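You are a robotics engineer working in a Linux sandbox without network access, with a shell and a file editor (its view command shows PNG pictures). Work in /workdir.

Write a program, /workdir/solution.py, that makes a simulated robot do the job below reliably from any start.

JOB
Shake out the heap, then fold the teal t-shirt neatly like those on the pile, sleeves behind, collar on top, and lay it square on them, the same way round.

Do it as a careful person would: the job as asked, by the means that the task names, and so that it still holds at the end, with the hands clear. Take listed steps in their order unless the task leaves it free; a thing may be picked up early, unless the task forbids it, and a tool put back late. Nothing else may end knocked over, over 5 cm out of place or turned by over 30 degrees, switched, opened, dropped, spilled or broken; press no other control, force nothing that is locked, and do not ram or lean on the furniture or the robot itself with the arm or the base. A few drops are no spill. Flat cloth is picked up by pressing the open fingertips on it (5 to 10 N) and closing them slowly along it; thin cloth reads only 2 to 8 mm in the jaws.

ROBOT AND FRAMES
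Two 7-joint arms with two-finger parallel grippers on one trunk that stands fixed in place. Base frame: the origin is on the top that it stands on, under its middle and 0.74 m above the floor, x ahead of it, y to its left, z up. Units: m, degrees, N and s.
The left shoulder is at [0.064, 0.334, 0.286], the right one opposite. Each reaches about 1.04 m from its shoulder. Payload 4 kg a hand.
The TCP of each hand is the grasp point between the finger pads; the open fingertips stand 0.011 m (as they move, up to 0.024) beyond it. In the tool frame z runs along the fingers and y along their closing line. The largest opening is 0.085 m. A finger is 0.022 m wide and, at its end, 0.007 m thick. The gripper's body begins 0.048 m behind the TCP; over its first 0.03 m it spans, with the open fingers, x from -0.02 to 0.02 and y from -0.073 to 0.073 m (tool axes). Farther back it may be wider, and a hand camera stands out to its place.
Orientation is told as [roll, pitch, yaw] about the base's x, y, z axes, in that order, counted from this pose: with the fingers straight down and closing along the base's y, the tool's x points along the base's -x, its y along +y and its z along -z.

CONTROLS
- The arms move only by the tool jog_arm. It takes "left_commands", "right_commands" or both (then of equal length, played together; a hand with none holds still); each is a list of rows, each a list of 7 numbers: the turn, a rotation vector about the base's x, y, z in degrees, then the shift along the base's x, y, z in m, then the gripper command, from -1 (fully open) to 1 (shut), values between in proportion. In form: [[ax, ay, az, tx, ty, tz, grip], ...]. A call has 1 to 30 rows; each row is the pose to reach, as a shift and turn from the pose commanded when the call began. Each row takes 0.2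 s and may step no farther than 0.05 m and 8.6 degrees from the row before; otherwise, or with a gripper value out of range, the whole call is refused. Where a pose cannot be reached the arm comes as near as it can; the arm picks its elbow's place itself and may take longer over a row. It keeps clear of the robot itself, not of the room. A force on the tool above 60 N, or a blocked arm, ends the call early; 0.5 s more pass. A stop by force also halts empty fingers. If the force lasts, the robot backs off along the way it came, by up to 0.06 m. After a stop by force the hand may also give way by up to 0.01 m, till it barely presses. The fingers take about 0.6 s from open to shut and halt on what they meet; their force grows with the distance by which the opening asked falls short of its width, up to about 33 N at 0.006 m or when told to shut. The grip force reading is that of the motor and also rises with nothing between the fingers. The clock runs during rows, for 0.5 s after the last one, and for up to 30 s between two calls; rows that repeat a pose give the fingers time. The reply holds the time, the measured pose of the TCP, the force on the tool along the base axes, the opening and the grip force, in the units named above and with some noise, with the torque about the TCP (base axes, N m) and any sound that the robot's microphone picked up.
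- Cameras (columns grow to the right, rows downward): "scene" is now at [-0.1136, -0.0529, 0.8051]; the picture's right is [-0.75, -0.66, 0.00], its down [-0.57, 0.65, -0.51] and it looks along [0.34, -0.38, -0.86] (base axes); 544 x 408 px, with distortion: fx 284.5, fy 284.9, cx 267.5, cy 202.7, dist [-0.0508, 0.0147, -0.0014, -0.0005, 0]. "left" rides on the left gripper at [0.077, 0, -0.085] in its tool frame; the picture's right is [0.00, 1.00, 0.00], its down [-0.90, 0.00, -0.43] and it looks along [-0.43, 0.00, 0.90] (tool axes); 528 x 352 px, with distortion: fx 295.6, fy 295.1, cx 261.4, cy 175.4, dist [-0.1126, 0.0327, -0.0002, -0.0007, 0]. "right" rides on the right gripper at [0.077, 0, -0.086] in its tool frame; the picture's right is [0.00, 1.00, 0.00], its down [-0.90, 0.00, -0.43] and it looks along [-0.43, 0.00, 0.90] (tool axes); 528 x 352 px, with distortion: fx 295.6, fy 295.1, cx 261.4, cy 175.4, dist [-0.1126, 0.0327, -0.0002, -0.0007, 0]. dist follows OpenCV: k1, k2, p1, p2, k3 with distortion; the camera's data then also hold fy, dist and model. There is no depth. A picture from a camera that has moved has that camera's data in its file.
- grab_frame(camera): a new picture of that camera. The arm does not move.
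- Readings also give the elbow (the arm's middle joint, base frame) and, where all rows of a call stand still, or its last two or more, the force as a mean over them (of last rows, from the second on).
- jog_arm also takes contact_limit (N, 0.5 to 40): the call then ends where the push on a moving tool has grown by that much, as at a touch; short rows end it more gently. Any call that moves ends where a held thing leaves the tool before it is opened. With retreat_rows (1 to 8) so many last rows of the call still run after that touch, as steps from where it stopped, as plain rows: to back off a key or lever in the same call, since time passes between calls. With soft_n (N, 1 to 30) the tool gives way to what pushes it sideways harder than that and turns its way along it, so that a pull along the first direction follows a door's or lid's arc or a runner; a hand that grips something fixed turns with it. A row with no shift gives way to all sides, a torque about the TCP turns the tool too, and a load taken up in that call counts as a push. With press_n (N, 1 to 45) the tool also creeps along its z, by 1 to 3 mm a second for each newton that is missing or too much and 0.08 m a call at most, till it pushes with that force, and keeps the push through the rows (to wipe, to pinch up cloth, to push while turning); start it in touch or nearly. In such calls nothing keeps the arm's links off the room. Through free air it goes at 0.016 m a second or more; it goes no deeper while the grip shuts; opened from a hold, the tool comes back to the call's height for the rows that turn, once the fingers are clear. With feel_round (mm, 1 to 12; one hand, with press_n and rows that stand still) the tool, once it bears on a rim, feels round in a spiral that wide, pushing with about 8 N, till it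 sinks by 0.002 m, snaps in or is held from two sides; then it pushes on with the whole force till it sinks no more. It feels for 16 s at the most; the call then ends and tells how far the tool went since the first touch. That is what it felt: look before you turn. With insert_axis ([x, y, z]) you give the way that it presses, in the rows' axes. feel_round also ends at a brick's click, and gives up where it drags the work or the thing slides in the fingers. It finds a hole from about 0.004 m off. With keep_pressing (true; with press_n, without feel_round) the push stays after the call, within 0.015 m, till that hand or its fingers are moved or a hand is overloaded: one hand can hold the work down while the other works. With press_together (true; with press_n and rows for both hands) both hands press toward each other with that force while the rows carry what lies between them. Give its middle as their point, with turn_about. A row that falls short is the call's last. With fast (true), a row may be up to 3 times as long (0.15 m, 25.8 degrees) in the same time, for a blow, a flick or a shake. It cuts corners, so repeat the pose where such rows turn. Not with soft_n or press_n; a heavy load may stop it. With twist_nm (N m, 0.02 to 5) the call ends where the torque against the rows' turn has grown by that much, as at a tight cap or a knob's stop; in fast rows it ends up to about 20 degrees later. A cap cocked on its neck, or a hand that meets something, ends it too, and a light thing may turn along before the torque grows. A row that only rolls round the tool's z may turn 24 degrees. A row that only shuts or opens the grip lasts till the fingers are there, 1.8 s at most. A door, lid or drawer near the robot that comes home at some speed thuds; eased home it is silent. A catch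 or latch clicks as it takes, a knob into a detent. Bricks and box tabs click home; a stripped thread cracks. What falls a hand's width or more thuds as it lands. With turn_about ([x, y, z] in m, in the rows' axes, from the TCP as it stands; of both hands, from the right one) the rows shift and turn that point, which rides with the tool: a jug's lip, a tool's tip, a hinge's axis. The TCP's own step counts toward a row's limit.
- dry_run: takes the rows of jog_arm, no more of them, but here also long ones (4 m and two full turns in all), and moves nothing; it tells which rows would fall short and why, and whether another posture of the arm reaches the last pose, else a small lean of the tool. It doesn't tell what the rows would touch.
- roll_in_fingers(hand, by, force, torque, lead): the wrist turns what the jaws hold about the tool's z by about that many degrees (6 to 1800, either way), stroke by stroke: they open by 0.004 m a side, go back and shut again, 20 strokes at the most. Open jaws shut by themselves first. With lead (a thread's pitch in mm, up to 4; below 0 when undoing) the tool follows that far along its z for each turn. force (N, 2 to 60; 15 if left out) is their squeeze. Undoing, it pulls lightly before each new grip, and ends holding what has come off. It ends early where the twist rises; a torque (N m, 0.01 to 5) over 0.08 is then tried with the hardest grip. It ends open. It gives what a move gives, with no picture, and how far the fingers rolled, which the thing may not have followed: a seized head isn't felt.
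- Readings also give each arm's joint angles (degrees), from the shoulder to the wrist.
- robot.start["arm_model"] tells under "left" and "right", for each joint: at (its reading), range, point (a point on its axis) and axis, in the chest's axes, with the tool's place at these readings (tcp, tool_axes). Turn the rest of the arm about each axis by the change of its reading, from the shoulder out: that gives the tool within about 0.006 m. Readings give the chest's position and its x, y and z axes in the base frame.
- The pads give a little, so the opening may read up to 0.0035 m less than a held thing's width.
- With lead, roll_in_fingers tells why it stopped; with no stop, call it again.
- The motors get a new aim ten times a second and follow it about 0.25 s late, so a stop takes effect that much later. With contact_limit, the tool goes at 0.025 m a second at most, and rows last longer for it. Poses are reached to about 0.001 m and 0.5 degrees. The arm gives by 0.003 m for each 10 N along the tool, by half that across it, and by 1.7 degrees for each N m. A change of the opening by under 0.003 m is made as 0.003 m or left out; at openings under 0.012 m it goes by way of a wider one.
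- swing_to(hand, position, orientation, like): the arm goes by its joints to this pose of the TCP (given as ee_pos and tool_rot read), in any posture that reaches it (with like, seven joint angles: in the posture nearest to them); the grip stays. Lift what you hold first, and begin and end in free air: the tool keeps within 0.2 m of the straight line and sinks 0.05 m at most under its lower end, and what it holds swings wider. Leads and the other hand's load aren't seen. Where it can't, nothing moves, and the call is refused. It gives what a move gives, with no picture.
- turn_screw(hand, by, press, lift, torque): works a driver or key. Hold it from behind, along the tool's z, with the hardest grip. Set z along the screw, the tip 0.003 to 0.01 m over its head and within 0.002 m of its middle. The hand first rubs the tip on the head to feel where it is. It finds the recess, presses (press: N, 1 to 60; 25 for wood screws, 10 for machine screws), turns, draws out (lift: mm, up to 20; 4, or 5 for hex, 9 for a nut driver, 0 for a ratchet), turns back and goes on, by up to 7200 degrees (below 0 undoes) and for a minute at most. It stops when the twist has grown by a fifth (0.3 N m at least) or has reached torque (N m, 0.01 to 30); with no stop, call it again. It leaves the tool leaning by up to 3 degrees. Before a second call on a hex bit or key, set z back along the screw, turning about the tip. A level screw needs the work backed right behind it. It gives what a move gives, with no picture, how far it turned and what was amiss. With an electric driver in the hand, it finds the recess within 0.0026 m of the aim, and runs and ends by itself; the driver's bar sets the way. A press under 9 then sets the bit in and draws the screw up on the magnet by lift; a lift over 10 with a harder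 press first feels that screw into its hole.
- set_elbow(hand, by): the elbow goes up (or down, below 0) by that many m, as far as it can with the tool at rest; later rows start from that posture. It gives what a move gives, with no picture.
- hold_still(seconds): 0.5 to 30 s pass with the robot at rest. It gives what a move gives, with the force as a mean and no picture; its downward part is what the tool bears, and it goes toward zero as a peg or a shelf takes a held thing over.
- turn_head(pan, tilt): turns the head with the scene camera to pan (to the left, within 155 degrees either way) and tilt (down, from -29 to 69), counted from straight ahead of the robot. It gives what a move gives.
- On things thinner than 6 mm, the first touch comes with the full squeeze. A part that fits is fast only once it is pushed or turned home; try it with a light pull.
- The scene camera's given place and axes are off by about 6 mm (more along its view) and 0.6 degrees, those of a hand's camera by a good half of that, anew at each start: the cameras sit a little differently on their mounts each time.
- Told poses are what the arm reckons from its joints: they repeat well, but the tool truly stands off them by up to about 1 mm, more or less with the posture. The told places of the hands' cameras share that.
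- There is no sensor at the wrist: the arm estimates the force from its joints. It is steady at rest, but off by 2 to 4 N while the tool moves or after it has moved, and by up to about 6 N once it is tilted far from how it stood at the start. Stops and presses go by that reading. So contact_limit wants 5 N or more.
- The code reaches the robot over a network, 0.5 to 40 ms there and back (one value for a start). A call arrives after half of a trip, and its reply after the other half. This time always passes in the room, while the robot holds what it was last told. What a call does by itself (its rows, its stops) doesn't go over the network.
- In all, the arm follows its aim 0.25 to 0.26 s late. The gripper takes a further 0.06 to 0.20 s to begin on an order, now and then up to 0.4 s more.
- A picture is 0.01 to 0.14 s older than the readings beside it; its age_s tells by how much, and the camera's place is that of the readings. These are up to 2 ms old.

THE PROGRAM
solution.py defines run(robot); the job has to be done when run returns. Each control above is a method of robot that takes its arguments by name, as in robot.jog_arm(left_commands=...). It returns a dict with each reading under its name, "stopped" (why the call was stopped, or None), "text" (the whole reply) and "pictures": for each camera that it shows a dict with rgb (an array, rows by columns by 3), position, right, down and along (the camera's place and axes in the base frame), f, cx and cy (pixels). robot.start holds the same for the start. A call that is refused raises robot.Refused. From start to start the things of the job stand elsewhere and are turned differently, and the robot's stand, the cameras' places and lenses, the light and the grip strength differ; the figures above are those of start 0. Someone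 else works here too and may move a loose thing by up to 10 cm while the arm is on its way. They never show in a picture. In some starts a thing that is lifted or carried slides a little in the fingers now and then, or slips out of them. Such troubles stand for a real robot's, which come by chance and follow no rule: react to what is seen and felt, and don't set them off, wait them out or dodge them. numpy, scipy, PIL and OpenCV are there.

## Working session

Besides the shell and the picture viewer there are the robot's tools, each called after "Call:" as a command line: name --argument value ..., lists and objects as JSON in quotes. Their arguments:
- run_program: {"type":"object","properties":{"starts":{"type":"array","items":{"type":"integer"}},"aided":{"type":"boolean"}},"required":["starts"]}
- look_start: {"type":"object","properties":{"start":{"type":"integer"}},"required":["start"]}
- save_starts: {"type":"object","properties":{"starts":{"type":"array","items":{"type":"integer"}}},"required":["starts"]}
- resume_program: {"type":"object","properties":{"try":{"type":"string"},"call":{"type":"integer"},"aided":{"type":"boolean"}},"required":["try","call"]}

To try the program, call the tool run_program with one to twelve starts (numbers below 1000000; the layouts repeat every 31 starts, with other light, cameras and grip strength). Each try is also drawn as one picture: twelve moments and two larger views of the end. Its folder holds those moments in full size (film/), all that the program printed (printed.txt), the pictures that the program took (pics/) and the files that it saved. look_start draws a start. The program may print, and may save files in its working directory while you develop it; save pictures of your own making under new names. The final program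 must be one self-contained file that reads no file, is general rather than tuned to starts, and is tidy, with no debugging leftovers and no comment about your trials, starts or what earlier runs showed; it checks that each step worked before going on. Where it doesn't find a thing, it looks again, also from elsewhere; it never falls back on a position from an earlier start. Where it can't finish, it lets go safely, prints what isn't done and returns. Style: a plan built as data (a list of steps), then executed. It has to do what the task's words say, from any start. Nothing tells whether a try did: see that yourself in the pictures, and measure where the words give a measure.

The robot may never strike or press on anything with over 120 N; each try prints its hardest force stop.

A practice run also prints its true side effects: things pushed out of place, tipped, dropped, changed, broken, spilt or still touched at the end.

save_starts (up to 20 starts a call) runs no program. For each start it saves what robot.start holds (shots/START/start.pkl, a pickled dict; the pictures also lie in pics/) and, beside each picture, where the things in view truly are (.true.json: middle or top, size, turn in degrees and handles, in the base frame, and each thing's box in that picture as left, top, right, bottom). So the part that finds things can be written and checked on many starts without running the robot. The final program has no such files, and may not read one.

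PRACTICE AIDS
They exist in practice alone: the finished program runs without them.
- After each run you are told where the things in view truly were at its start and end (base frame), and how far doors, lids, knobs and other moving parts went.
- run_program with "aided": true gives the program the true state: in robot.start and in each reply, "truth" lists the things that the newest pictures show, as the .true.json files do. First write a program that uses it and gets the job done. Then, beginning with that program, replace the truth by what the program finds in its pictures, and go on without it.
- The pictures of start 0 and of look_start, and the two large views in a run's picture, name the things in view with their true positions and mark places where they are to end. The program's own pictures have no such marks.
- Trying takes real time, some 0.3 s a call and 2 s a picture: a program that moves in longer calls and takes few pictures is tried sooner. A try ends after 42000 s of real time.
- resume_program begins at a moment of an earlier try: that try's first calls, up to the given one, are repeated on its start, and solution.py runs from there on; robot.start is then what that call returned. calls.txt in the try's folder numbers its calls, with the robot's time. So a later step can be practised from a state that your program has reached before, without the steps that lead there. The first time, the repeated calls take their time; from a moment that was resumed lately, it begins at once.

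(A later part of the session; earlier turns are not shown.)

```bash
cd /workdir; cat src/e_routes.py
```

```text
# ---------------------------------------------------------------- routes
# A flat shirt's frame has its origin at the neck, with s running to the hem.
# That of a folded one has it in the middle, with s running to the collar.

SHIRT_LENGTH = 0.43
SLEEVE_AT = 0.11                            # s of the sleeves' tips
HEM_HOLD, SLEEVE_HOLD = 0.305, 0.43         # between the hands, with the cloth taut
EASIEST = np.array([0.42, 0.0])             # the middle of what both hands reach
HALF_FOLD_TAKES = 0.033                     # of the shirt's length
PINCH_GAP = 0.045
TIP_HEIGHT = 0.03                           # of the TCP, with the fingertips just clear


class Tune:
    side_lean, side_rise, side_open, side_z, side_sweep = 35, 0.05, 0.022, 0.015, 0.03
    side_gap, side_inset, side_pull, tip_inset, side_slide = 0.042, 0.005, 0.005, 0.022, 1.0
    hem_inset, lay_lean, hem_crease, sleeve_crease = 0.005, 30, -0.005, -0.012
    half_lean, half_rise, half_gap, half_inset, half_t, half_beyond = 0, 0.09, 0.045, 0.014, 0.067, 0.025
    half_sweep, half_z, half_wider, pile_fold, pile_draw = 0.035, 0.022, 0.0, 0.007, 0.042
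    carry_lean, carry_z, carry_sweep, carry_open, carry_t = -35, 0.036, 0.04, 0.045, 0.066
    carry_free, carry_ahead, carry_glide, carry_apart = 'free', -0.015, 0.008, 0.004
    by_open_end, fold_t, fold_apart, fold_inset, fold_gap, fold_over = False, 0.06, 0.006, 0.02, 0.055, 0.015
    fold_end, fold_z, fold_step, fold_lean, fold_stiff, square_in = 0.008, 0.042, 0.03, 15, 0.01, 0.0
    carry_way = (0.04, 1.0), (0.35, 0.86), (0.72, 0.55), (0.95, 0.2), (1.0, 0.0)
    tuck_to, tuck_lean, tuck_back = 0.03, 30, 0.005
    pile_at, pile_crease, least_out, pile_pull, pile_rise = 0.125, -0.015, 0.19, 0.02, 0.075
    push_cost, push_lean, push_z, more_shakes = 12, 25, 0.021, 2
    trim, trims, trim_crease, neat = 0.016, 2, -0.008, 0.024


def ground(pile, xy, margin=0.0):
    return pile.top if np.min(pile.outside(xy)) < margin else 0.0


def fingertips(xy, yaw, gap):
    return Frame(xy, yaw).at(0.0, np.array([-1, 1]) * (gap / 2 + 0.004))


def on_one_level(pile, xy, inward, gap):
    """A pinch, moved along its closing line till it doesn't straddle the pile's edge."""
    for shift in sorted(np.arange(-0.01, 0.045, 0.005), key=abs):
        beside = pile.outside(fingertips(xy + shift * inward, bearing(inward) + 90, gap))
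        if (beside > 0.016).all() or (beside < 0).all():
            return xy + shift * inward
    return xy


def pinch_keys(pile, xy, yaw, gap=PINCH_GAP, slack=0.0, thickness=0.0, slide=(0.0, 0.0)):
    low = ground(pile, fingertips(xy, yaw, gap), 0.012) + thickness + TIP_HEIGHT
    return [Key(lifted(xy + slide, z), yaw, gap, freedom='pinch', slack=slack, slide=np.array(slide))
            for z in (max(HOVER, low + 0.12), low)]


def release_keys(last, gap, away=(0.0, 0.0)):
    """Open the fingers, sweep the cloth's edge flat with them and rise."""
    opened = replace(last, gap=gap)
    return [opened] + [replace(opened, point=last.point + lifted(away, z))
                       for z in (0.0, HOVER - TIP_HEIGHT)]


def hold_keys(holds, step=0.045, turn=0):
    """Keys for both hands from rows of middle x, y, z, the way faced and the hands' distance."""
    keys = {hand: [] for hand in HANDS}
    for *middle, facing, distance in holds:
        for hand, side in zip(HANDS, (0.5, -0.5)):
            point = middle + lifted(side * distance * heading(facing + 90), 0.0)
            keys[hand].append(Key(point, facing + 90 + turn, step=step))
    return keys


def blend(start, goal):
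    """Holds that lead from one to another in short strides, turning the short way."""
    change = np.array(goal, float) - start
    change[3] = wrap(change[3])
    count = int(max(norm(change[:3]) / 0.16, abs(change[3]) / 40)) + 1
    return [start + change * (i + 1) / count for i in range(count)]


def clear_of_shoulders(hold, room=0.36):
    """A hold, moved out till neither hand is close to its own shoulder."""
    hold = np.array(hold)
    for hand, (key,) in hold_keys([hold]).items():
        out = key.point[:2] - SHOULDER[hand][:2]
        hold[:2] += max(room - norm(out), 0) * unit(out)
    return hold


def joined(*parts):
    return {hand: [key for part in parts for key in part[hand]] for hand in parts[0]}


def arch_keys(pile, first, goal, thickness, rise, lean, sweep):
    """Carry an edge over in an arch from a key, and let it go with the wrist leaning ahead."""
    start, keys = first.point[:2], []
    ahead, last = unit(goal - start), ground(pile, goal, 0.025) + thickness + TIP_HEIGHT
    for share, up in ((0.08, 0.45), (0.3, 0.88), (0.55, 1.0), (0.82, 0.62), (1, 0)):
        z = first.point[2] + np.sqrt(share) * (last - first.point[2]) + up * rise
        keys.append(Key(lifted(start + share * (goal - start), z), first.yaw,
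                        lean=share * lean * ahead, step=0.03))
    return keys + release_keys(keys[-1], Tune.side_open, sweep * ahead)


@dataclass
class Lay:
    """Laying a hanging shirt down along a frame, from where its low end first touches."""
    frame: Frame
    forward: bool       # whether the hands move the way that they face
    drop: float         # how far the shirt hangs down
    run: float          # how far the hands travel
    width: float        # between the hands
    narrowed: float     # the most of that at the end
    on_pile: bool = False   # then the hands fold their corners in before they let go
    cost: float = 0.0

    def facing(self):
        return self.frame.angle + (0 if self.forward else 180)

    def turn(self):
        """Corners that are to be folded in are pinched along the hem, not across it."""
        return 90 * self.on_pile

    def lift_keys(self, grips, pile, slack):
        """Pinch two points (the left hand's first) and raise the shirt by them till it hangs."""
        line = grips[0] - grips[1]
        slide = unit(line) * PINCH_GAP / 2 * self.on_pile
        apart = norm(line) - PINCH_GAP * self.on_pile
        raised = np.array([*np.mean(grips, 0), 0.15, bearing(line) - 90, apart])
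        hang = [*self.frame.at(0.13), self.drop + 0.045, self.facing(), apart]
        pinches = {hand: pinch_keys(pile, xy, bearing(line) + self.turn(), slack=slack, slide=side * slide)
                   for hand, xy, side in zip(HANDS, grips, (-1, 1))}
        rising = {hand: [replace(track[0], slack=0.7 * slack)]
                  for hand, track in hold_keys([raised], turn=self.turn()).items()}
        return joined(pinches, rising, hold_keys(blend(raised, hang), turn=self.turn()))

    def lay_keys(self, pile, near=0.0):
        facing = near + wrap(self.facing() - near)
        last = 0.06 if self.narrowed < self.width else 0.037 + self.on_pile * (pile.top + 0.005)
        holds = [[*self.frame.at(0.0), self.drop + 0.04, facing, self.width]]
        for share in (0, 0.25, 0.5, 0.77, 1):
            height = (self.drop + 0.01) * (1 - share) + last * share ** 3
            width = self.width - max(self.width - self.narrowed, 0) * share ** 3
            holds.append([*self.frame.at(min(share * max(self.run, self.drop - 0.02), self.run)),
                          height, facing, width])
        keys = hold_keys(holds, 0.04, self.turn())
        ahead = heading(self.frame.angle)
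        for track in keys.values():
            for key in track:
                key.point[2] = max(key.point[2], ground(pile, key.point[:2], 0.03) + 0.037)
            if not self.on_pile:
                track[-2].lean, track[-1].lean = 0.5 * Tune.lay_lean * ahead, Tune.lay_lean * ahead
                track += release_keys(track[-1], 0.03, 0.025 * ahead)
        return self.with_tucks(keys, pile) if self.on_pile else keys

    def with_tucks(self, keys, pile):
        """Add keys that fold the held corners over onto the pile, one hand after the other."""
        for hand in HANDS:
            track, waiting = keys[hand], keys[other_hand(hand)]
            held = track[-1]
            side = np.sign(self.frame.of(held.point[:2])[1])
            outward = side * heading(self.frame.angle + 90)
            goal = self.frame.at(self.run - Tune.tuck_back, side * Tune.tuck_to)
            fold = arch_keys(pile, held, goal, Tune.side_z, 0.04, Tune.tuck_lean, Tune.side_sweep)
            track += fold + [replace(fold[-1], point=held.point + 0.14 * UP, lean=15 * outward)]
            waiting += [replace(waiting[-1], lean=-15 * outward)] * (len(fold) + 1)
        return keys

    def route(self, grips, pile, slack):
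        """The whole way from the pinch to letting go, and how many of its keys are the lift."""
        lift = self.lift_keys(grips, pile, slack)
        keys = joined(lift, self.lay_keys(pile, lift['left'][-1].yaw - 90 - self.turn()))
        return solve(keys, pile), len(lift['left'])


def side_tracks(flat, side, edges, pile, on_pile=False):
    """Fold a side onto the back by one or two points of its edge: rows of s, t and the crease's t."""
    tracks, gap, inward = [], Tune.side_gap, heading(flat.angle - 90 * side)
    pull, rise = (Tune.pile_pull, Tune.pile_rise) if on_pile else (Tune.side_pull, Tune.side_rise)
    for (s, out, crease), apart in zip(edges, (-pull, pull)):
        start = on_one_level(pile, flat.at(s, side * (out - Tune.side_inset)), inward, gap)
        slide = Tune.side_slide * gap / 2
        way = max(2 * (side * flat.of(start)[1] - crease) - gap + slide, out - crease)
        goal = start + way * inward + apart * heading(flat.angle)
        keys = pinch_keys(pile, start, flat.angle, gap, slide=slide * inward)
        tracks.append(keys + arch_keys(pile, keys[-1], goal, Tune.side_z, min(rise, 0.7 * way),
                                       Tune.side_lean, Tune.side_sweep))
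    return tracks


def half_tracks(flat, shoulders, pile, hem=None):
    """Fold the collar half onto the hem half by the shoulders, given as (s, t).

    With no hem given, that half lies on the pile and is drawn back till the fold meets its edge.
    """
    tracks, gap = [], Tune.half_gap
    for s, t in shoulders:
        grip, wider = s + Tune.half_inset, np.sign(t) * Tune.half_wider
        keys = pinch_keys(pile, flat.at(grip, t), flat.angle + 90, gap)
        if hem is None:
            free = pile.length + 0.006 - grip - gap / 2
            yaw = keys[0].yaw + wrap(pile.angle - flat.angle)
            back, up = (free + Tune.pile_draw) * heading(55)
            keys += [Key(lifted(flat.at(grip + 0.02, t), pile.top + 0.12), yaw, step=0.03),
                     Key(lifted(pile.at(-pile.length / 2 - back, t), pile.top + TIP_HEIGHT + up), yaw, step=0.02)]
            goal, rise = pile.at(free + Tune.pile_fold - pile.length / 2, t + wider), 0.03
        else:
            goal, rise = flat.at(hem + Tune.half_beyond - grip, t + wider), Tune.half_rise
        tracks.append(keys + arch_keys(pile, keys[-1], goal, Tune.half_z, rise, Tune.half_lean,
                                       Tune.half_sweep))
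    return tracks


def carry_tracks(folded, pile, deeper=0.0):
    """Lift the folded shirt by its fold and draw it over the pile, collar end first."""
    if Tune.by_open_end:
        return open_carry_tracks(folded, pile)
    length, apart = folded.length, 2 * Tune.fold_t + Tune.fold_apart
    grip, top = Tune.fold_inset + deeper - length / 2, length + pile.top + 0.055
    holds = [np.array([*folded.at(grip + share * length), z, folded.angle, apart])
             for share, z in ((0.05, 0.45 * length), (0.3, top))]
    across = blend(holds[-1], [*pile.at(pile.length / 2 + Tune.fold_over), top, pile.angle, apart])
    holds += [clear_of_shoulders(hold) for hold in across[:-1]] + across[-1:]
    end = Tune.fold_inset + deeper + Tune.fold_end - pile.length / 2
    for s, z in ((pile.length / 2 + Tune.fold_over - 0.02, length - 0.01), (0.005, 0.64 * length), (end + 0.03, 0.08),
                 (end, Tune.fold_z)):
        holds.append([*pile.at(s), pile.top + z, holds[-1][3], apart])
    tracks, back = [], -heading(pile.angle)
    for track, side in zip(hold_keys(holds, Tune.fold_step).values(), (1, -1)):
        keys = pinch_keys(pile, folded.at(grip, side * Tune.fold_t), folded.angle + 90, Tune.fold_gap, thickness=0.012)
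        for key, share in zip(track[-5:], (0, 0, 0.4, 0.8, 1)):
            key.lean, key.stiff = share * Tune.fold_lean * back, Tune.fold_stiff
        tracks.append(keys + track + release_keys(track[-1], 0.03, 0.035 * back))
    return tracks


def square_tracks(pile, station):
    """Stroke up both sides of the pile, so that what hangs over them is pushed in."""
    tracks = []
    for side in (1, -1):
        outward, edge = side * heading(pile.angle + 90), pile.width / 2
        way = ((0.07, HOVER), (0.06, pile.top), (0.016, pile.top), (Tune.square_in, pile.top + 0.026),
               (0.05, pile.top + 0.03), (0.06, HOVER))
        tracks.append([Key(lifted(pile.at(station, side * (edge + out)), z), pile.angle + 90, 0.05, 20 * outward, step=0.025)
                       for out, z in way])
    return tracks


def open_carry_tracks(folded, pile):
    """Lift the folded shirt by its open end, through all layers, and lay it on the pile fold first."""
    fold, apart = -folded.length / 2, 2 * Tune.carry_t + Tune.carry_apart
    gap = 0.078
    grip = folded.length / 2 - gap
    hang = grip - fold
    top = hang + pile.top + 0.06
    holds = [np.array([*folded.at(fold + share * hang), z + ground(pile, folded.origin), folded.angle, apart])
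             for share, z in ((0.85, 0.55 * hang), (0.35, hang + 0.01))]
    holds.append(np.array([*folded.at(fold + 0.25 * hang), top, folded.angle, apart]))
    across = blend(holds[-1], [*pile.at(fold + 0.008), top, pile.angle, apart])
    holds += [clear_of_shoulders(hold) for hold in across[:-1]] + across[-1:]
    for share, up in Tune.carry_way:
        z = pile.top + 0.047 + up * (hang - 0.035)
        holds.append([*pile.at(fold + share * (hang + Tune.carry_ahead)), z, holds[-1][3], apart])
    holds[-1][2] = pile.top + Tune.carry_z
    tracks, ahead = [], heading(pile.angle)
    for track, side in zip(hold_keys(holds, 0.03).values(), (1, -1)):
        keys = pinch_keys(pile, folded.at(grip + gap / 2, side * Tune.carry_t), folded.angle + 90, gap,
                          thickness=0.012)
        for key in keys:
            key.lean = 7 * heading(folded.angle)
        for key, share in zip(track[-6:], (0, 0, 0, 0.4, 0.8, 1)):
            key.lean, key.stiff = share * Tune.carry_lean * ahead, 0.02
        track[-1].freedom = Tune.carry_free
        last = replace(track[-1], point=track[-1].point + lifted(Tune.carry_glide * ahead, 0.0), step=0.01 if Tune.carry_glide else 0.03)
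        release = release_keys(last, Tune.carry_open, Tune.carry_sweep * ahead)
        release[-1].step = 0.03
        tracks.append(keys + track + release)
    return tracks


def push_track(pile, goal):
    """Slide the pile along its length to a goal, with the open fingertips behind its lowest shirt."""
    way = np.sign(pile.of(goal.origin)[0])
    start, end = (box.at(-way * (box.length / 2 + room)) for box, room in ((pile, 0.035), (goal, 0.004)))
    behind = -way * heading(pile.angle)
    points = ([lifted(start + 0.02 * behind, HOVER)] + list(lifted(np.linspace(start, end, 4), Tune.push_z))
              + [lifted(end + 0.02 * behind, Tune.push_z), lifted(end + 0.05 * behind, HOVER)])
    return [Key(point, pile.angle, FULL_GAP, Tune.push_lean * behind, 'pinch', step=0.025) for point in points]


# ---------------------------------------------------------------- where to do it

def mirrored(points):
    return np.array([(s, side * t) for s, t in points for side in (1, -1)])


NECK_AT = 0.035                             # from where the hands start to lay the shirt
FLAT_EDGE = np.array([(0, 0.055), (0.04, 0.13), (0.11, 0.215), (0.17, 0.2), (0.22, 0.16),
                      (0.29, 0.16), (0.36, 0.16), (0.42, 0.16)]) + [NECK_AT, 0]
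FLAT_GRIPS = mirrored([(0.03, 0.07), (0.11, 0.215), (0.4, 0.15), (0.43, 0.07)]) + [NECK_AT, 0]
FOLDED_AT = 0.35                            # s of the middle of the folded shirt
FOLDED_EDGE = mirrored([(-0.115, 0.095), (0, 0.095), (0.115, 0.095), (0.115, 0)]) + [NECK_AT + FOLDED_AT, 0]
SHAKEN_RUN, SHAKEN_END = 0.29, 0.34         # the hands' way, and their distance at its end
SHAKEN_EDGE = np.array([(0.0, 0.15), (0.04, 0.16), (0.12, 0.16), (0.2, 0.16), (SHAKEN_RUN, 0.17)])
SHAKEN_HEM = mirrored([(0.042, 0.152)])


class Places:
    """Frames all over the table, in rows that follow the pile, with what speaks against each."""

    def __init__(self, table, pile, edge, grips, forward, turn):
        ticks = np.arange(-45, 46) * 0.02
        origins = pile.at(ticks[:, None], ticks[None, :]).reshape(-1, 2)
        origins = origins[(table.outside(origins) < 0.02) & (origins[:, 0] > 0) & (norm(origins) < 0.8)]
        angles = wrap(pile.angle + np.arange(0, 360, 10))
        self.origins = np.repeat(origins, len(angles), 0)
        self.angles = np.tile(angles, len(origins))
        middle = Frame(self.origins, self.angles).at(edge[:, 0].mean())
        askew = np.abs(wrap(self.angles + (0 if forward else 180) - 0.5 * bearing(middle)))
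        keep = (askew < turn) & (table.outside(middle) < -0.1) & (middle[:, 0] > 0.1)
        self.origins, self.angles = self.origins[keep], self.angles[keep]
        self.cloth, held = self.points(mirrored(np.vstack([edge, edge[1::2] / [1, 3]]))), self.points(grips)
        reach = np.stack([norm(held - SHOULDER[hand][:2]) for hand in HANDS])
        s, t = Frame(self.origins[:, None], self.angles[:, None]).of(POSTS[:, :2])
        beside = np.max([np.abs(t) - np.interp(s, *edge.T), edge[0, 0] - s, s - edge[-1, 0]], 0)
        self.cost = ((askew[keep] / 70) ** 2 + (norm(middle[keep] - EASIEST) / 0.3) ** 2
                     + ramp(table.outside(self.cloth), -0.04, 0.04).sum(-1)
                     + 2 * ramp(beside - POSTS[:, 2], 0.05, -0.01).sum(-1)
                     + (ramp(reach, 0.3, 0.13) + ramp(reach, 0.55, 0.75)).min(0).sum(-1)
                     + 0.3 * ramp(reach, 0.6, 0.95).max(0).sum(-1)
                     + ramp(norm(held[..., None, :] - POSTS[:, :2]) - POSTS[:, 2], 0.13, 0.05).sum((-1, -2)))

    def points(self, local):
        return Frame(self.origins[:, None], self.angles[:, None]).at(*local.T)

    def best(self, count, apart):
        """Some of the cheapest frames that aren't much alike, with their costs."""
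        cost, found = self.cost.copy(), []
        while len(found) < count and np.isfinite(cost).any():
            i = cost.argmin()
            found.append((Frame(self.origins[i], self.angles[i]), cost[i]))
            cost[(norm(self.origins - self.origins[i]) < apart)
                 & (np.abs(wrap(self.angles - self.angles[i])) < 15)] = np.inf
        return found


def cheapest(candidates, cost_of):
    """The candidate with the least sum of its given and its worked out cost."""
    best, least = None, np.inf
    for candidate, cost in candidates:
        if cost + 2.5 < least:
            cost += cost_of(candidate, least - cost)
            if cost < least:
                best, least = candidate, cost
    return best, least


def plan_pile_place(pile):
    """Where both hands reach the pile: as it stands, or else drawn nearer along its length."""
    def effort(place, _):
        landing = [track[-8:] for track in carry_tracks(place, place)]
        pushes = [] if place is pile else [push_track(pile, place), push_track(place, pile)]
        return 2 * solve_either(landing, place).cost + sum(solve_either([push]).cost for push in pushes)
    nearer = [(replace(pile, origin=pile.at(-way)), Tune.push_cost + 25 * way) for way in np.arange(0.1, 0.36, 0.05)]
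    return cheapest([(pile, 0.0)] + nearer, effort)[0]


def frames_over_pile(pile):
    """Frames that put the hem half on the pile, with costs for being short of square on it."""
    frames = []
    for short, aside, turn in itertools.product((0.045, 0.025, 0.005), (0.0, 0.012, -0.012), (0, -4, 4, -8, 8)):
        hem = Frame(pile.at(pile.length / 2 - short, 0.0), pile.angle + turn)
        frame = Frame(hem.at(-SHIRT_LENGTH, aside), hem.angle)
        posts = norm(frame.at(*FLAT_GRIPS.T)[:, None] - POSTS[:, :2]) - POSTS[:, 2]
        frames.append((frame, 8 + ((0.045 - short) / 0.025) ** 2 + (aside / 0.008) ** 2 + (turn / 2) ** 2
                       + 2 * ramp(posts, 0.07, 0.01).sum()))
    return sorted(frames, key=lambda pair: pair[1])[:14]


def plan_flat_lay(table, pile, place, forward):
    """Where to fold: clear of the pile if there is room, else with the hem half square on it."""
    def lay_at(frame):
        over = bool(pile.outside(frame.at(0.33)) < 0)
        return Lay(frame, forward, SHIRT_LENGTH, SHIRT_LENGTH, HEM_HOLD - 0.015 * over, np.inf, over)

    def effort(frame, enough):
        lay, flat = lay_at(frame), Frame(frame.at(NECK_AT), frame.angle)
        cost = solve(lay.lay_keys(pile), pile).cost
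        shoulders = [(0.02, Tune.half_t), (0.02, -Tune.half_t)]
        edges = [(Tune.pile_at, 0.19, 0.08)] if lay.on_pile else [(SLEEVE_AT, 0.21, 0.08), (0.39, 0.155, 0.09)]
        later = [(half_tracks(flat, shoulders, pile, None if lay.on_pile else SHIRT_LENGTH), pile)]
        later += [(side_tracks(flat, side, edges, pile, lay.on_pile), pile) for side in (1, -1)]
        if not lay.on_pile:
            folded = replace(pile, origin=flat.at(FOLDED_AT), angle=flat.angle)
            later.append((carry_tracks(folded, place), place))
        for tracks, obstacle in later:
            if cost < enough:
                cost += 0.5 * min(solve_either(tracks, obstacle).cost, 10 * TOO_HARD)
        return cost

    places = Places(table, pile, FLAT_EDGE, FLAT_GRIPS, forward, 85)
    places.cost += (ramp(pile.outside(places.cloth).min(-1), 0.05, 0.02)
                    + ramp(place.outside(places.points(FOLDED_EDGE)).min(-1), 0.07, 0.04))
    frame, cost = cheapest(places.best(8, 0.03), effort)
    if forward and cost > 2 * TOO_HARD:
        frame, cost = min((frame, cost), cheapest(frames_over_pile(pile), effort), key=lambda pair: pair[1])
    return frame and replace(lay_at(frame), cost=cost)


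def spreads(hem, face_up, flat_lays, pile, deeper=0.0):
    """The best way to take a hem by its corners and lay the shirt face down: cost, lay, route, count.

    The corners are the left and the right one as seen from outside the shirt.
    """
    across = unit(hem[0] - hem[1])
    options, homes = [], np.array([SHOULDER[hand][:2] for hand in HANDS])
    for order in sorted(([0, 1], [1, 0]), key=lambda order: (norm(hem[order] - homes) ** 2).sum()):
        lay = flat_lays[face_up == (order[0] == 0)]
        if lay and lay.cost < min([option[0] for option in options] + [8 * TOO_HARD]):
            back, aside = (0.018, 0.005 + deeper) if lay.on_pile else (Tune.hem_inset + deeper, 0.022)
            grips = hem + back * heading(bearing(across) - 90) + np.outer([-aside, aside], across)
            if lay.on_pile and face_up:     # the hem then doubles back under the fingers
                lay = replace(lay, drop=lay.drop - 0.025, run=lay.run - 0.035, cost=lay.cost + 2 * TOO_HARD)
            route, count = lay.route(grips[order], pile, 20)
            options.append((route.cost + lay.cost, lay, route, count))
    return min(options, key=lambda option: option[0], default=(np.inf, None, None, 0))


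def plan_shaken_lay(table, pile, flat_lays):
    """Where to lay the shaken shirt so that its hem can be taken, whichever side is up."""
    candidates = []
    for forward in (True, False):
        places = Places(table, pile, SHAKEN_EDGE, SHAKEN_HEM, forward, 110)
        hem = places.points(mirrored([(0.04, 0.16), (0.04, 0.08), (0.04, 0.0)])[:-1])
        ends = places.points(mirrored([(SHAKEN_RUN, SHAKEN_END / 2)])[::1 if forward else -1])
        reach = norm(ends - np.array([SHOULDER[hand][:2] for hand in HANDS]))
        places.cost += (ramp(pile.outside(hem), 0.09, 0.045).sum(-1)
                        + ramp(table.outside(hem), -0.06, 0.0).sum(-1)
                        + 0.4 * (pile.outside(places.cloth) < 0.04).sum(-1)
                        + 2 * (ramp(reach, 0.3, 0.13) + ramp(reach, 0.6, 0.8)).sum(-1))
        candidates += [(Lay(frame, forward, 0.31, SHAKEN_RUN, SLEEVE_HOLD, SHAKEN_END), cost)
                       for frame, cost in places.best(14, 0.1)]
    least = min(lay.cost for lay in flat_lays.values() if lay)
    faces = [False] if flat_lays[True].on_pile else [False, True]

    def effort(lay, enough):
        cost = solve(lay.lay_keys(pile), pile).cost
        for face_up in faces:
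            if cost < enough:
                cost += (spreads(lay.frame.at(*SHAKEN_HEM.T), face_up, flat_lays, pile)[0] - least) / len(faces)
        return cost

    lay, cost = cheapest(sorted(candidates, key=lambda pair: pair[1]), effort)
    return lay and replace(lay, cost=cost)
```

```bash
cd /workdir; cat src/f_steps.py src/g_plan.py
```

```text
# ---------------------------------------------------------------- the steps

STRETCH_FORCE = 5.0
SHAKE = [(0.1, -0.03), (-0.01, 0.005)] * 2 + [(0.0, 0.0)] * 3       # out and up, row by row
MOVED = 0.03
PRINT_AREA = 0.002          # of the print on a folded shirt, at the least
DOT_AREA = 0.0003           # this much of its lower dots shows that the front is up
PRINT_REACH = 0.24          # from the hem to just beyond the lowest dot
ALL_LAYERS = 0.0045         # the least that a pinch through both halves reads
NEAT = 0.025                # how far size and edges may differ from the pile's


def bounds(points, margin):
    """Points round a cloud of points, a margin out from it."""
    ways = heading(np.arange(0, 360, 30))
    return points[(points @ ways.T).argmax(0)] + margin * ways


def neck_points(frame, s):
    """Where to take a shirt by its collar, which lies at s and points along the frame."""
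    return [Corner(frame.at(s + 0.008, t), -heading(frame.angle)) for t in (0.064, -0.064)]


class Job:
    """What is known of the scene, and the steps that the plan is made of."""

    def __init__(self, robot):
        self.rig = Rig(robot)
        self.table = self.pile = self.pile_view = None
        self.home = None            # where the pile stood at first
        self.place = None           # where it has to stand for both hands to reach it
        self.around = None          # points round the shirt, as last seen or laid
        self.shaken_lay = None      # where to lay it once it is shaken out
        self.flat_lays = {}         # where to lay it for folding, going forward or not
        self.view = None            # the newest view from above
        self.laid = None            # the frame along which it was last laid, from the hem
        self.flat = None            # the shirt's own frame, once it lies flat
        self.outline = None         # its edge, but for what the pile confuses
        self.folded = None          # its box, once it is folded
        self.taut = None            # how much of a hem's width it was last held by
        self.strip = None           # its length before it was folded in half
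        self.handles = None         # two points to take it by, should it have to be shaken anew
        self.on_pile = False        # whether its hem half lies on the pile
        self.deeper = 0.0           # how much farther in to pinch, after a miss

    # ---- looking

    def look(self, points, angle=0.0, height=CLOTH_HEIGHT, shun=None):
        hand = self.rig.stand_over(points, shun)
        middle = (points.min(0) + points.max(0)) / 2
        self.view = TopView(self.rig.picture(hand), Frame(middle, angle), height)
        return self.view, hand

    def survey(self):
        """Find the table and all teal cloth with the head's camera; gives points round the cloth."""
        rig = self.rig
        pan, tilt = rig.state['head pan, tilt']
        for turn in (None, 0, 50, -50, 100, -100):
            if turn is not None:
                rig.travel({hand: rig.rests(hand)[-1] for hand in HANDS})
                rig.call('turn_head', pan=float(np.clip(pan + turn, -150, 150)), tilt=tilt)
            picture = rig.picture('scene')
            view = TopView(picture, Frame(np.zeros(2), 0.0), 0.02, half=1.0, cell=0.005)
            cloth = np.any([np.zeros_like(view.clear)] + view.pieces(view.teal), 0)
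            if view.area(cloth) > 0.025 and norm(np.ptp(view.xy[cloth], axis=0)) > 0.3:
                self.table = self.table or find_table(picture)
                return bounds(view.xy[cloth], 0.04)
        raise Trouble("I can't see the heap and the pile")

    def folded_in(self, view, near):
        """The cells of the folded, printed shirt that lies nearest to a place."""
        found = [whole for whole in view.garments()
                 if view.area(whole & view.printed) > PRINT_AREA and view.area(whole) < 0.075]
        if not found:
            raise Trouble("I can't make out a folded shirt", 'find')
        return min(found, key=lambda whole: norm(view.xy[whole].mean(0) - near))

    def measure_pile(self, near):
        """Find the pile's edges from above and, the first time, its height by touch."""
        view, _ = self.look(ring(near, 0.19), height=0.03)
        near = view.xy[self.folded_in(view, near)].mean(0)
        top = self.pile.top if self.pile else self.rig.feel_height(near)
        if top < 0.01:
            raise Trouble("the pile isn't where I saw it", 'find')
        view = TopView(view.picture, view.frame, 0.7 * top)
        whole = self.folded_in(view, near)
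        to_collar = view.xy[whole].mean(0) - view.xy[whole & view.printed].mean(0)
        self.pile = replace(fit_box(view.outline(whole), bearing(to_collar), 20), top=top)
        self.pile_view = TopView(view.picture, self.pile, top, half=0.13)

    def shirt_in(self, view):
        """The loose shirt's cells, with those of the pile if it touches that."""
        pile = view.covered_by(self.pile, 0.012)
        parts = [part for part in view.pieces(view.cloth) if view.area(part & ~pile) > 0.004]
        if not parts:
            raise Trouble("I can't see the shirt", 'find')
        return parts[0]

    def look_at_shirt(self, angle=0.0, height=CLOTH_HEIGHT):
        """A view of the whole shirt, taken anew from elsewhere if some of it is hidden."""
        shun = None
        for _ in range(3):
            view, hand = self.look(self.around, angle, height, shun)
            shirt = self.shirt_in(view)
            loose = shirt & ~view.covered_by(self.pile, 0.012)
            self.around = bounds(view.xy[shirt if self.on_pile else loose], 0.03)
            rim = view.morph(loose, cv2.MORPH_DILATE, 0.006) & ~view.morph(shirt, cv2.MORPH_DILATE, 0.002)
            if (~view.clear[rim]).mean() < 0.15:
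                break
            shun = hand if shun is None else None
        outline = view.outline(shirt)
        self.outline = outline[~view.sample(view.covered_by(self.pile, 0.01), outline)]
        return view, shirt

    def front_is_up(self, view, shirt, hem):
        """Whether the print's lower dots show where they can't be the pile's; s runs from the hem."""
        s, t = hem.of(view.xy)
        own = ~view.covered_by(self.pile, 0.03) | (s < PRINT_REACH) & (np.abs(t) < 0.1)
        return view.area(view.lower_print & shirt & own) > DOT_AREA

    def out(self, side, station):
        """How far the flat shirt's edge lies from its axis."""
        s, t = self.flat.of(self.outline)
        return farthest(side * t, s, station)

    def centre(self, stations):
        """Set the shirt's frame at its collar, midway between its sides."""
        for _ in range(2):
            self.flat = Frame(self.flat.at(self.flat.of(self.outline)[0].min()), self.flat.angle)
            middles = np.array([(self.out(1, s) - self.out(-1, s)) / 2 for s in stations])
            s, t = stations[np.isfinite(middles)], middles[np.isfinite(middles)]
            if len(s) < 2:
                raise Trouble("I can't make out the shirt's sides", 'shake')
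            if self.on_pile:
                s, t = np.c_[np.array([s, t]), np.tile(self.flat.of(self.laid.origin), (2, 1)).T]
            slope = np.mean((s - s.mean()) * t) / (s.var() + 0.001)
            self.flat = Frame(self.flat.at(0.0, t.mean() - slope * s.mean()),
                              self.flat.angle + np.degrees(np.arctan(slope)))

    def hem_at(self, side, least):
        """How far along the shirt one of its hem's corners lies."""
        s, t = self.flat.of(self.outline)
        return s[np.argmax(np.where(side * t > least, s + side * t, -1))]

    def shift_under(self, hand, xy):
        """By about how much the cloth round a point lies otherwise than in the last view."""
        then = self.view
        now = TopView(self.rig.picture(hand), Frame(xy, 0.0), then.height, half=0.1)
        seen = now.clear & then.sample(then.clear & ~then.covered_by(self.pile, 0.02), now.xy)
        differ = (now.teal != then.sample(then.teal, now.xy)) & seen & ~now.covered_by(self.pile, 0.02)
        return 2 * now.cell * ndimage.distance_transform_edt(differ)[norm(now.xy - xy) < 0.04].max()

    def free_corners(self, view, shirt):
        beside = ~view.covered_by(self.pile, 0.02)
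        return [corner for corner in corners(view.outline(shirt)) if view.sample(beside, corner.point)]

    # ---- handling

    def hold(self):
        """The middle between the hands, the way that they face and their distance."""
        left, right = (self.rig.pose(hand)[:3] for hand in HANDS)
        return np.array([*(left + right) / 2, bearing(left - right) - 90, norm(left - right)])

    def route_on(self, keys):
        """A route that goes on from where the hands are, with the cameras on the same sides."""
        for hand, track in keys.items():
            pose = self.rig.pose(hand)
            turn = 180 * round((pose[3] - track[0].yaw) / 180)
            here = Key(pose[:3], pose[3], lean=pose[4:], freedom='fixed')
            keys[hand] = [here] + [replace(key, yaw=key.yaw + turn) for key in track]
        return solve(keys, self.pile, turns=(0,))

    def stretch(self, lay):
        """Draw the hands apart till the cloth is taut; gives the hold."""
        for attempt in range(4):
            hold = self.hold()
            wider = hold_keys([[*hold[:4], lay.width + 0.1]], turn=lay.turn())
            self.rig.play(self.rig.rows(self.route_on(wider), 1), contact_limit=STRETCH_FORCE)
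            self.check_hold(HANDS, 'drawn taut')
            if self.hold()[4] > 0.93 * lay.width or attempt and self.hold()[4] < hold[4] + 0.012:
                break
        return self.hold()

    def check_hold(self, hands, when):
        if not all(self.rig.holds(hand) for hand in hands):
            raise Trouble(f'the shirt slipped out as it was {when}', 'shake')

    def shake(self, hold, slack):
        rows, frame = {}, Frame(np.zeros(2), hold[3])
        way = np.sign(frame.of(EASIEST - hold[:2])[0]) or 1.0
        for hand, inward in zip(HANDS, (-slack / 2, slack / 2)):
            moves = [lifted(frame.at(way * out, inward), up) for out, up in SHAKE]
            rows[hand] = np.r_[self.rig.pose(hand), 0] + np.pad(moves, ((0, 0), (0, 4)))
        self.rig.arrive(rows, fast=True)
        self.check_hold(HANDS, 'shaken')

    def grasp(self, route, firm=True):
        """Go over a route's pinches, see that the cloth is still there and take it."""
        self.rig.approach(route)
        for hand, keys in route.keys.items():
            if self.shift_under(hand, keys[1].point[:2]) > MOVED:
                raise Trouble('the shirt has been moved', 'find')
        self.rig.pinch(route, firm)

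    def shake_and_lay(self, lay, route, lift_count):
        """Pick the shirt up by two points, draw it taut, shake it and lay it down."""
        rig = self.rig
        self.grasp(route)
        self.laid, self.on_pile, self.handles = lay.frame, False, None
        self.around = bounds(lay.frame.at(*mirrored(FLAT_EDGE * [lay.run / SHIRT_LENGTH, 1]).T), 0.04)
        rig.follow(route, 2, lift_count)
        rig.raise_elbows()
        hold = self.stretch(lay)
        for _ in range(1 if hold[4] > 0.25 else Tune.more_shakes):
            self.shake(hold, 0.012)
        lay = replace(lay, width=hold[4] - 0.008)
        rig.follow(self.route_on(lay.lay_keys(self.pile, hold[3])), 1)
        return hold[4]

    def run_tracks(self, tracks, firm=True):
        route = solve_either(tracks, self.pile)
        self.grasp(route, firm)
        self.rig.follow(route, 2)

    def push_pile(self, goal):
        route = solve_either([push_track(self.pile, goal)])
        self.rig.approach(route)
        self.rig.follow(route, 1)
        self.pile = replace(self.pile, origin=self.pile.at(self.pile.of(goal.origin)[0]))

    def let_go(self):
        """Put down what the hands hold, open them and raise them clear of the cloth."""
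        rig = self.rig
        holding = [hand for hand in HANDS if rig.holds(hand)]
        keys = {}
        for hand in HANDS:
            pose = rig.pose(hand)
            here = Key(pose[:3], pose[3], max(rig.gap[hand], 0.035), pose[4:])
            keys[hand] = [replace(here, point=lifted(pose[:2], max(pose[2], HOVER)))] * 4
            if hand in holding:
                low = replace(here, point=lifted(pose[:2], min(pose[2], 0.1)), gap=0.0)
                keys[hand] = [low] + release_keys(low, 0.035)
        rig.play(rig.rows(self.route_on(keys), 1))
        if holding:
            self.around = ring(np.mean([rig.pose(hand)[:2] for hand in holding], 0), 0.3)

    # ---- steps

    def rest(self):
        if not self.rig.travel({hand: self.rig.rests(hand)[2] for hand in HANDS}):
            raise Trouble("the arms don't get to their rests")

    def find(self):
        view, _ = self.look(self.survey(), height=0.03)
        whole = self.folded_in(view, self.pile.origin if self.pile else view.frame.origin)
        self.measure_pile(view.xy[whole].mean(0))
        self.home, self.handles = self.home or self.pile, None
        self.around = bounds(view.xy[self.shirt_in(view) & ~view.covered_by(self.pile, 0.025)], 0.04)
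        self.place = plan_pile_place(self.pile)
        self.flat_lays = {forward: plan_flat_lay(self.table, self.pile, self.place, forward)
                          for forward in (True, False)}
        self.shaken_lay = any(self.flat_lays.values()) and plan_shaken_lay(self.table, self.pile, self.flat_lays)
        if not self.shaken_lay:
            raise Trouble('there is no room to spread the shirt')

    def shake_out(self):
        lay, grips = self.shaken_lay, self.handles
        if grips is None or self.deeper > 0.02:
            pairs = sorted(itertools.combinations(self.free_corners(*self.look_at_shirt()), 2),
                           key=lambda pair: -norm(pair[0].point - pair[1].point))
            if not pairs:
                raise Trouble("I can't see two corners to take the shirt by", 'find')
            grips = pairs[0]
        grips = np.array([corner.point + (Tune.tip_inset + self.deeper) * corner.inward for corner in grips])
        if self.handles and norm(grips[0] - grips[1]) < 0.2:
            lay = replace(lay, drop=SHIRT_LENGTH - 0.01, width=norm(grips[0] - grips[1]))
        route, count = min((lay.route(order, self.pile, 60) for order in (grips, grips[::-1])),
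                           key=lambda option: option[0].cost)
        self.shake_and_lay(lay, route, count)

    def spread(self):
        view, shirt = self.look_at_shirt(self.laid.angle)
        s, t = self.laid.of(self.outline)
        low = s < s.min() + 0.12
        hem = np.array([self.outline[low][np.argmax(side * t[low] - 1.3 * s[low])] for side in (1, -1)])
        if not 0.15 < norm(hem[0] - hem[1]) < 0.37:
            raise Trouble("the hem doesn't lie out straight", 'shake')
        face_up = self.front_is_up(view, shirt, Frame(hem.mean(0), bearing(hem[0] - hem[1]) - 90))
        _, lay, route, count = spreads(hem, face_up, self.flat_lays, self.pile, self.deeper)
        if not lay:
            raise Trouble('the hem lies where the hands cannot get at it', 'shake')
        self.taut = self.shake_and_lay(lay, route, count) / lay.width
        self.flat, self.laid = lay.frame, Frame(lay.frame.at(lay.run), lay.frame.angle + 180)
        self.on_pile = lay.on_pile

    def measure_flat(self):
        view, shirt = self.look_at_shirt(self.flat.angle)
        s, t = self.flat.of(self.outline)
        self.handles = [Corner(self.outline[np.argmax(side * t - 0.5 * s - (s > s.min() + 0.2))],
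                               heading(self.flat.angle - 70 * side)) for side in (1, -1)]
        self.centre(np.r_[0.012, 0.02, 0.028, np.arange(0.23, 0.39, 0.02)[:0 if self.on_pile else None]])
        widths = np.array([self.out(1, s) + self.out(-1, s) for s in (0.06, 0.12, 0.25, 0.3, 0.36)])
        if self.on_pile:
            length, least = self.flat.of(self.laid.origin)[0] + 0.06, [0.18, 0.27, 0, 0, 0]
        else:
            length, least = np.mean([self.hem_at(side, 0.1) for side in (1, -1)]), [0.22, 0.31, 0.27, 0.27, 0.26]
        if length < 0.38 or (widths < least).any() or abs(self.taut - 1) > 0.11:
            raise Trouble("the shirt doesn't lie flat", 'shake')
        s, t = self.flat.of(view.xy)
        if view.area(view.printed & shirt & (s < 0.22) & (np.abs(t) < 0.1)) > PRINT_AREA / 2:
            raise Trouble('the shirt lies face up', 'shake' if self.on_pile else 'spread')

    def edge(self, side, station, crease):
        """Where a side's edge can be pinched on the table, and the crease to fold it about."""
        out = np.nan_to_num(self.out(side, station), nan=0.13)
        outs = np.arange(0.1, out, 0.001)
        held = max(outs[self.table.outside(self.flat.at(station, side * outs)) < -0.018], default=0.1)
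        return station, held - self.deeper, crease

    def fold_side(self, side):
        half = self.pile.width / 2
        if self.on_pile:
            tucked = np.nan_to_num(max(Tune.least_out - self.out(side, Tune.pile_at), 0))
            edges = [self.edge(side, Tune.pile_at, half + Tune.pile_crease - tucked / 2)]
        else:
            hem, edges = self.hem_at(side, 0.1), []
            for s, seen_at, crease, bulge in ((SLEEVE_AT, SLEEVE_AT, Tune.sleeve_crease, 0.008),
                                              (hem - 0.018, hem - 0.038, Tune.hem_crease, 0.001)):
                wide = self.out(-side, seen_at) - half - crease - bulge     # the other side, if it is folded
                edges.append(self.edge(side, s, half + crease - (wide if abs(wide) < 0.035 else 0.0)))
        self.run_tracks(side_tracks(self.flat, side, edges, self.pile, self.on_pile), firm=False)
        self.handles = neck_points(Frame(self.flat.origin, self.flat.angle + 180), -0.01)
        self.look_at_shirt(self.flat.angle)

    def trim(self):
        """Tuck in what still sticks out beyond the strip's sides."""
        half, stations = self.pile.width / 2, np.arange(0.04, 0.16 if self.on_pile else 0.42, 0.01)
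        for _ in range(Tune.trims):
            if not self.on_pile:
                self.centre(np.arange(0.23, 0.39, 0.02))
            out, side, station = max((np.nan_to_num(self.out(side, s)), side, s)
                                     for side in (1, -1) for s in stations)
            if out < half + Tune.trim:
                return
            edge = self.edge(side, station, half + Tune.trim_crease)
            self.run_tracks(side_tracks(self.flat, side, [edge], self.pile), firm=False)
            self.look_at_shirt(self.flat.angle)

    def fold_half(self):
        self.centre(np.arange(0.05, 0.15 if self.on_pile else 0.39, 0.02))
        s, t = self.flat.of(self.outline)
        shoulders = []
        for side in (1, -1):
            out = min(Tune.half_t, np.nan_to_num(self.out(side, 0.05), nan=1) - 0.014)
            shoulders.append((s[np.abs(t - side * out) < 0.003].min() + self.deeper / 2, side * out))
        self.strip = None if self.on_pile else np.mean([self.hem_at(side, 0.04) for side in (1, -1)])
        self.run_tracks(half_tracks(self.flat, shoulders, self.pile, self.strip))
        self.around = ring(self.pile.origin if self.on_pile else self.flat.at(FOLDED_AT), 0.17)
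        self.handles = None

    def measure_folded(self):
        view, _ = self.look_at_shirt(self.flat.angle, 0.018)
        whole = self.folded_in(view, self.flat.at(FOLDED_AT))
        self.folded = fit_box(view.outline(whole), self.flat.angle)
        self.handles = neck_points(self.folded, self.folded.length / 2)
        if max(abs(self.folded.length - self.pile.length), abs(self.folded.width - self.pile.width)) > Tune.neat:
            raise Trouble("it hasn't come out the size of those on the pile", 'shake')

    def fetch_pile(self):
        """See where the pile stands now, and draw it nearer if one hand can't reach it there."""
        self.measure_pile(self.pile.origin)
        if abs(self.pile.of(self.place.origin)[0]) > 0.04:
            self.push_pile(self.place)
            self.measure_pile(self.pile.origin)

    def stack(self):
        self.run_tracks(carry_tracks(self.folded, self.pile, self.deeper), firm=False)

    def square(self, station=0.06):
        route = solve_either(square_tracks(self.pile, station))
        self.rig.approach(route)
        self.rig.follow(route, 1)

    def check_stack(self):
        pile = self.pile
        self.around, self.on_pile = ring(pile.origin, 0.19), True
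        self.handles = neck_points(pile, pile.length / 2)
        view, _ = self.look(self.around, pile.angle, pile.top + 0.018)
        overhang = pile.outside(view.outline(self.folded_in(view, pile.origin))).max()
        top, misfit = view.locate(self.pile_view)
        along, aside = pile.of(top.origin)
        self.result = overhang, (along, aside), wrap(top.angle - pile.angle), misfit
        faults = {'something sticks out': overhang / 0.017,
                  "it lies off the pile's edges": max(abs(along - 0.005), abs(aside)) / 0.023,
                  'it lies askew': abs(wrap(top.angle - pile.angle)) / 10,
                  "it isn't smooth": misfit / 0.25}
        worst = max(faults, key=faults.get)
        if faults[worst] > 1:
            raise Trouble(worst, 'shake')

    def return_pile(self):
        for _ in range(2):
            if self.home is None or abs(self.pile.of(self.home.origin)[0]) < 0.04:
                return
            self.push_pile(self.home)
            view, _ = self.look(ring(self.pile.origin, 0.19), self.pile.angle, self.pile.top)
            self.pile = replace(self.pile, origin=view.xy[self.folded_in(view, self.pile.origin)].mean(0))


# ---------------------------------------------------------------- the plan

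@dataclass
class Step:
    name: str
    aim: str
    action: object
    fallback: str               # the step to go back to, unless the trouble names another
    arguments: tuple = ()
    beside_pile: bool = False   # left out where the shirt is folded on the pile itself


PLAN = [
    Step('ready', 'bring the arms into their working posture', Job.rest, 'find'),
    Step('find', 'find the heap and the pile', Job.find, 'find'),
    Step('shake', 'shake out the heap', Job.shake_out, 'shake'),
    Step('room', 'have the pile where it stood', Job.return_pile, 'spread'),
    Step('spread', 'lay the shirt out face down', Job.spread, 'shake'),
    Step('measure', 'see that it lies flat', Job.measure_flat, 'shake'),
    Step('left side', 'fold one side and its sleeve onto the back', Job.fold_side, 'measure', (1,)),
    Step('right side', 'fold the other side onto the back', Job.fold_side, 'right side', (-1,)),
    Step('trim', 'tuck in what sticks out', Job.trim, 'half'),
    Step('half', 'fold it in half, collar on top', Job.fold_half, 'half'),
    Step('fetch', 'have the pile within reach of both hands', Job.fetch_pile, 'fetch', beside_pile=True),
    Step('size', "see that it has the pile's size", Job.measure_folded, 'shake', beside_pile=True),
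    Step('stack', 'lay it square on the pile', Job.stack, 'size', beside_pile=True),
    Step('check', 'see that it lies square on the pile', Job.check_stack, 'shake'),
    Step('return', 'leave the pile where it stood', Job.return_pile, 'return'),
    Step('clear', 'take the hands away', Job.rest, 'clear'),
]
MOST_SETBACKS = 2


def run(robot):
    job, names = Job(robot), [step.name for step in PLAN]
    index = setbacks = 0
    while index < len(PLAN):
        step = PLAN[index]
        try:
            if not (step.beside_pile and job.on_pile):
                step.action(job, *step.arguments)
            index, job.deeper = index + 1, 0.0
        except Trouble as trouble:
            setbacks += 1
            with suppress(Trouble):
                job.let_go()
            if setbacks > MOST_SETBACKS:
                with suppress(Trouble):
                    job.return_pile()
                print(f'Giving up, as {trouble}. Not done:', '; '.join(s.aim for s in PLAN[index:]))
                return
            if isinstance(trouble, Missed) and job.deeper < 0.03:
                job.deeper += 0.012
            else:
                index, job.deeper = names.index(trouble.then or step.fallback), 0.0
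```

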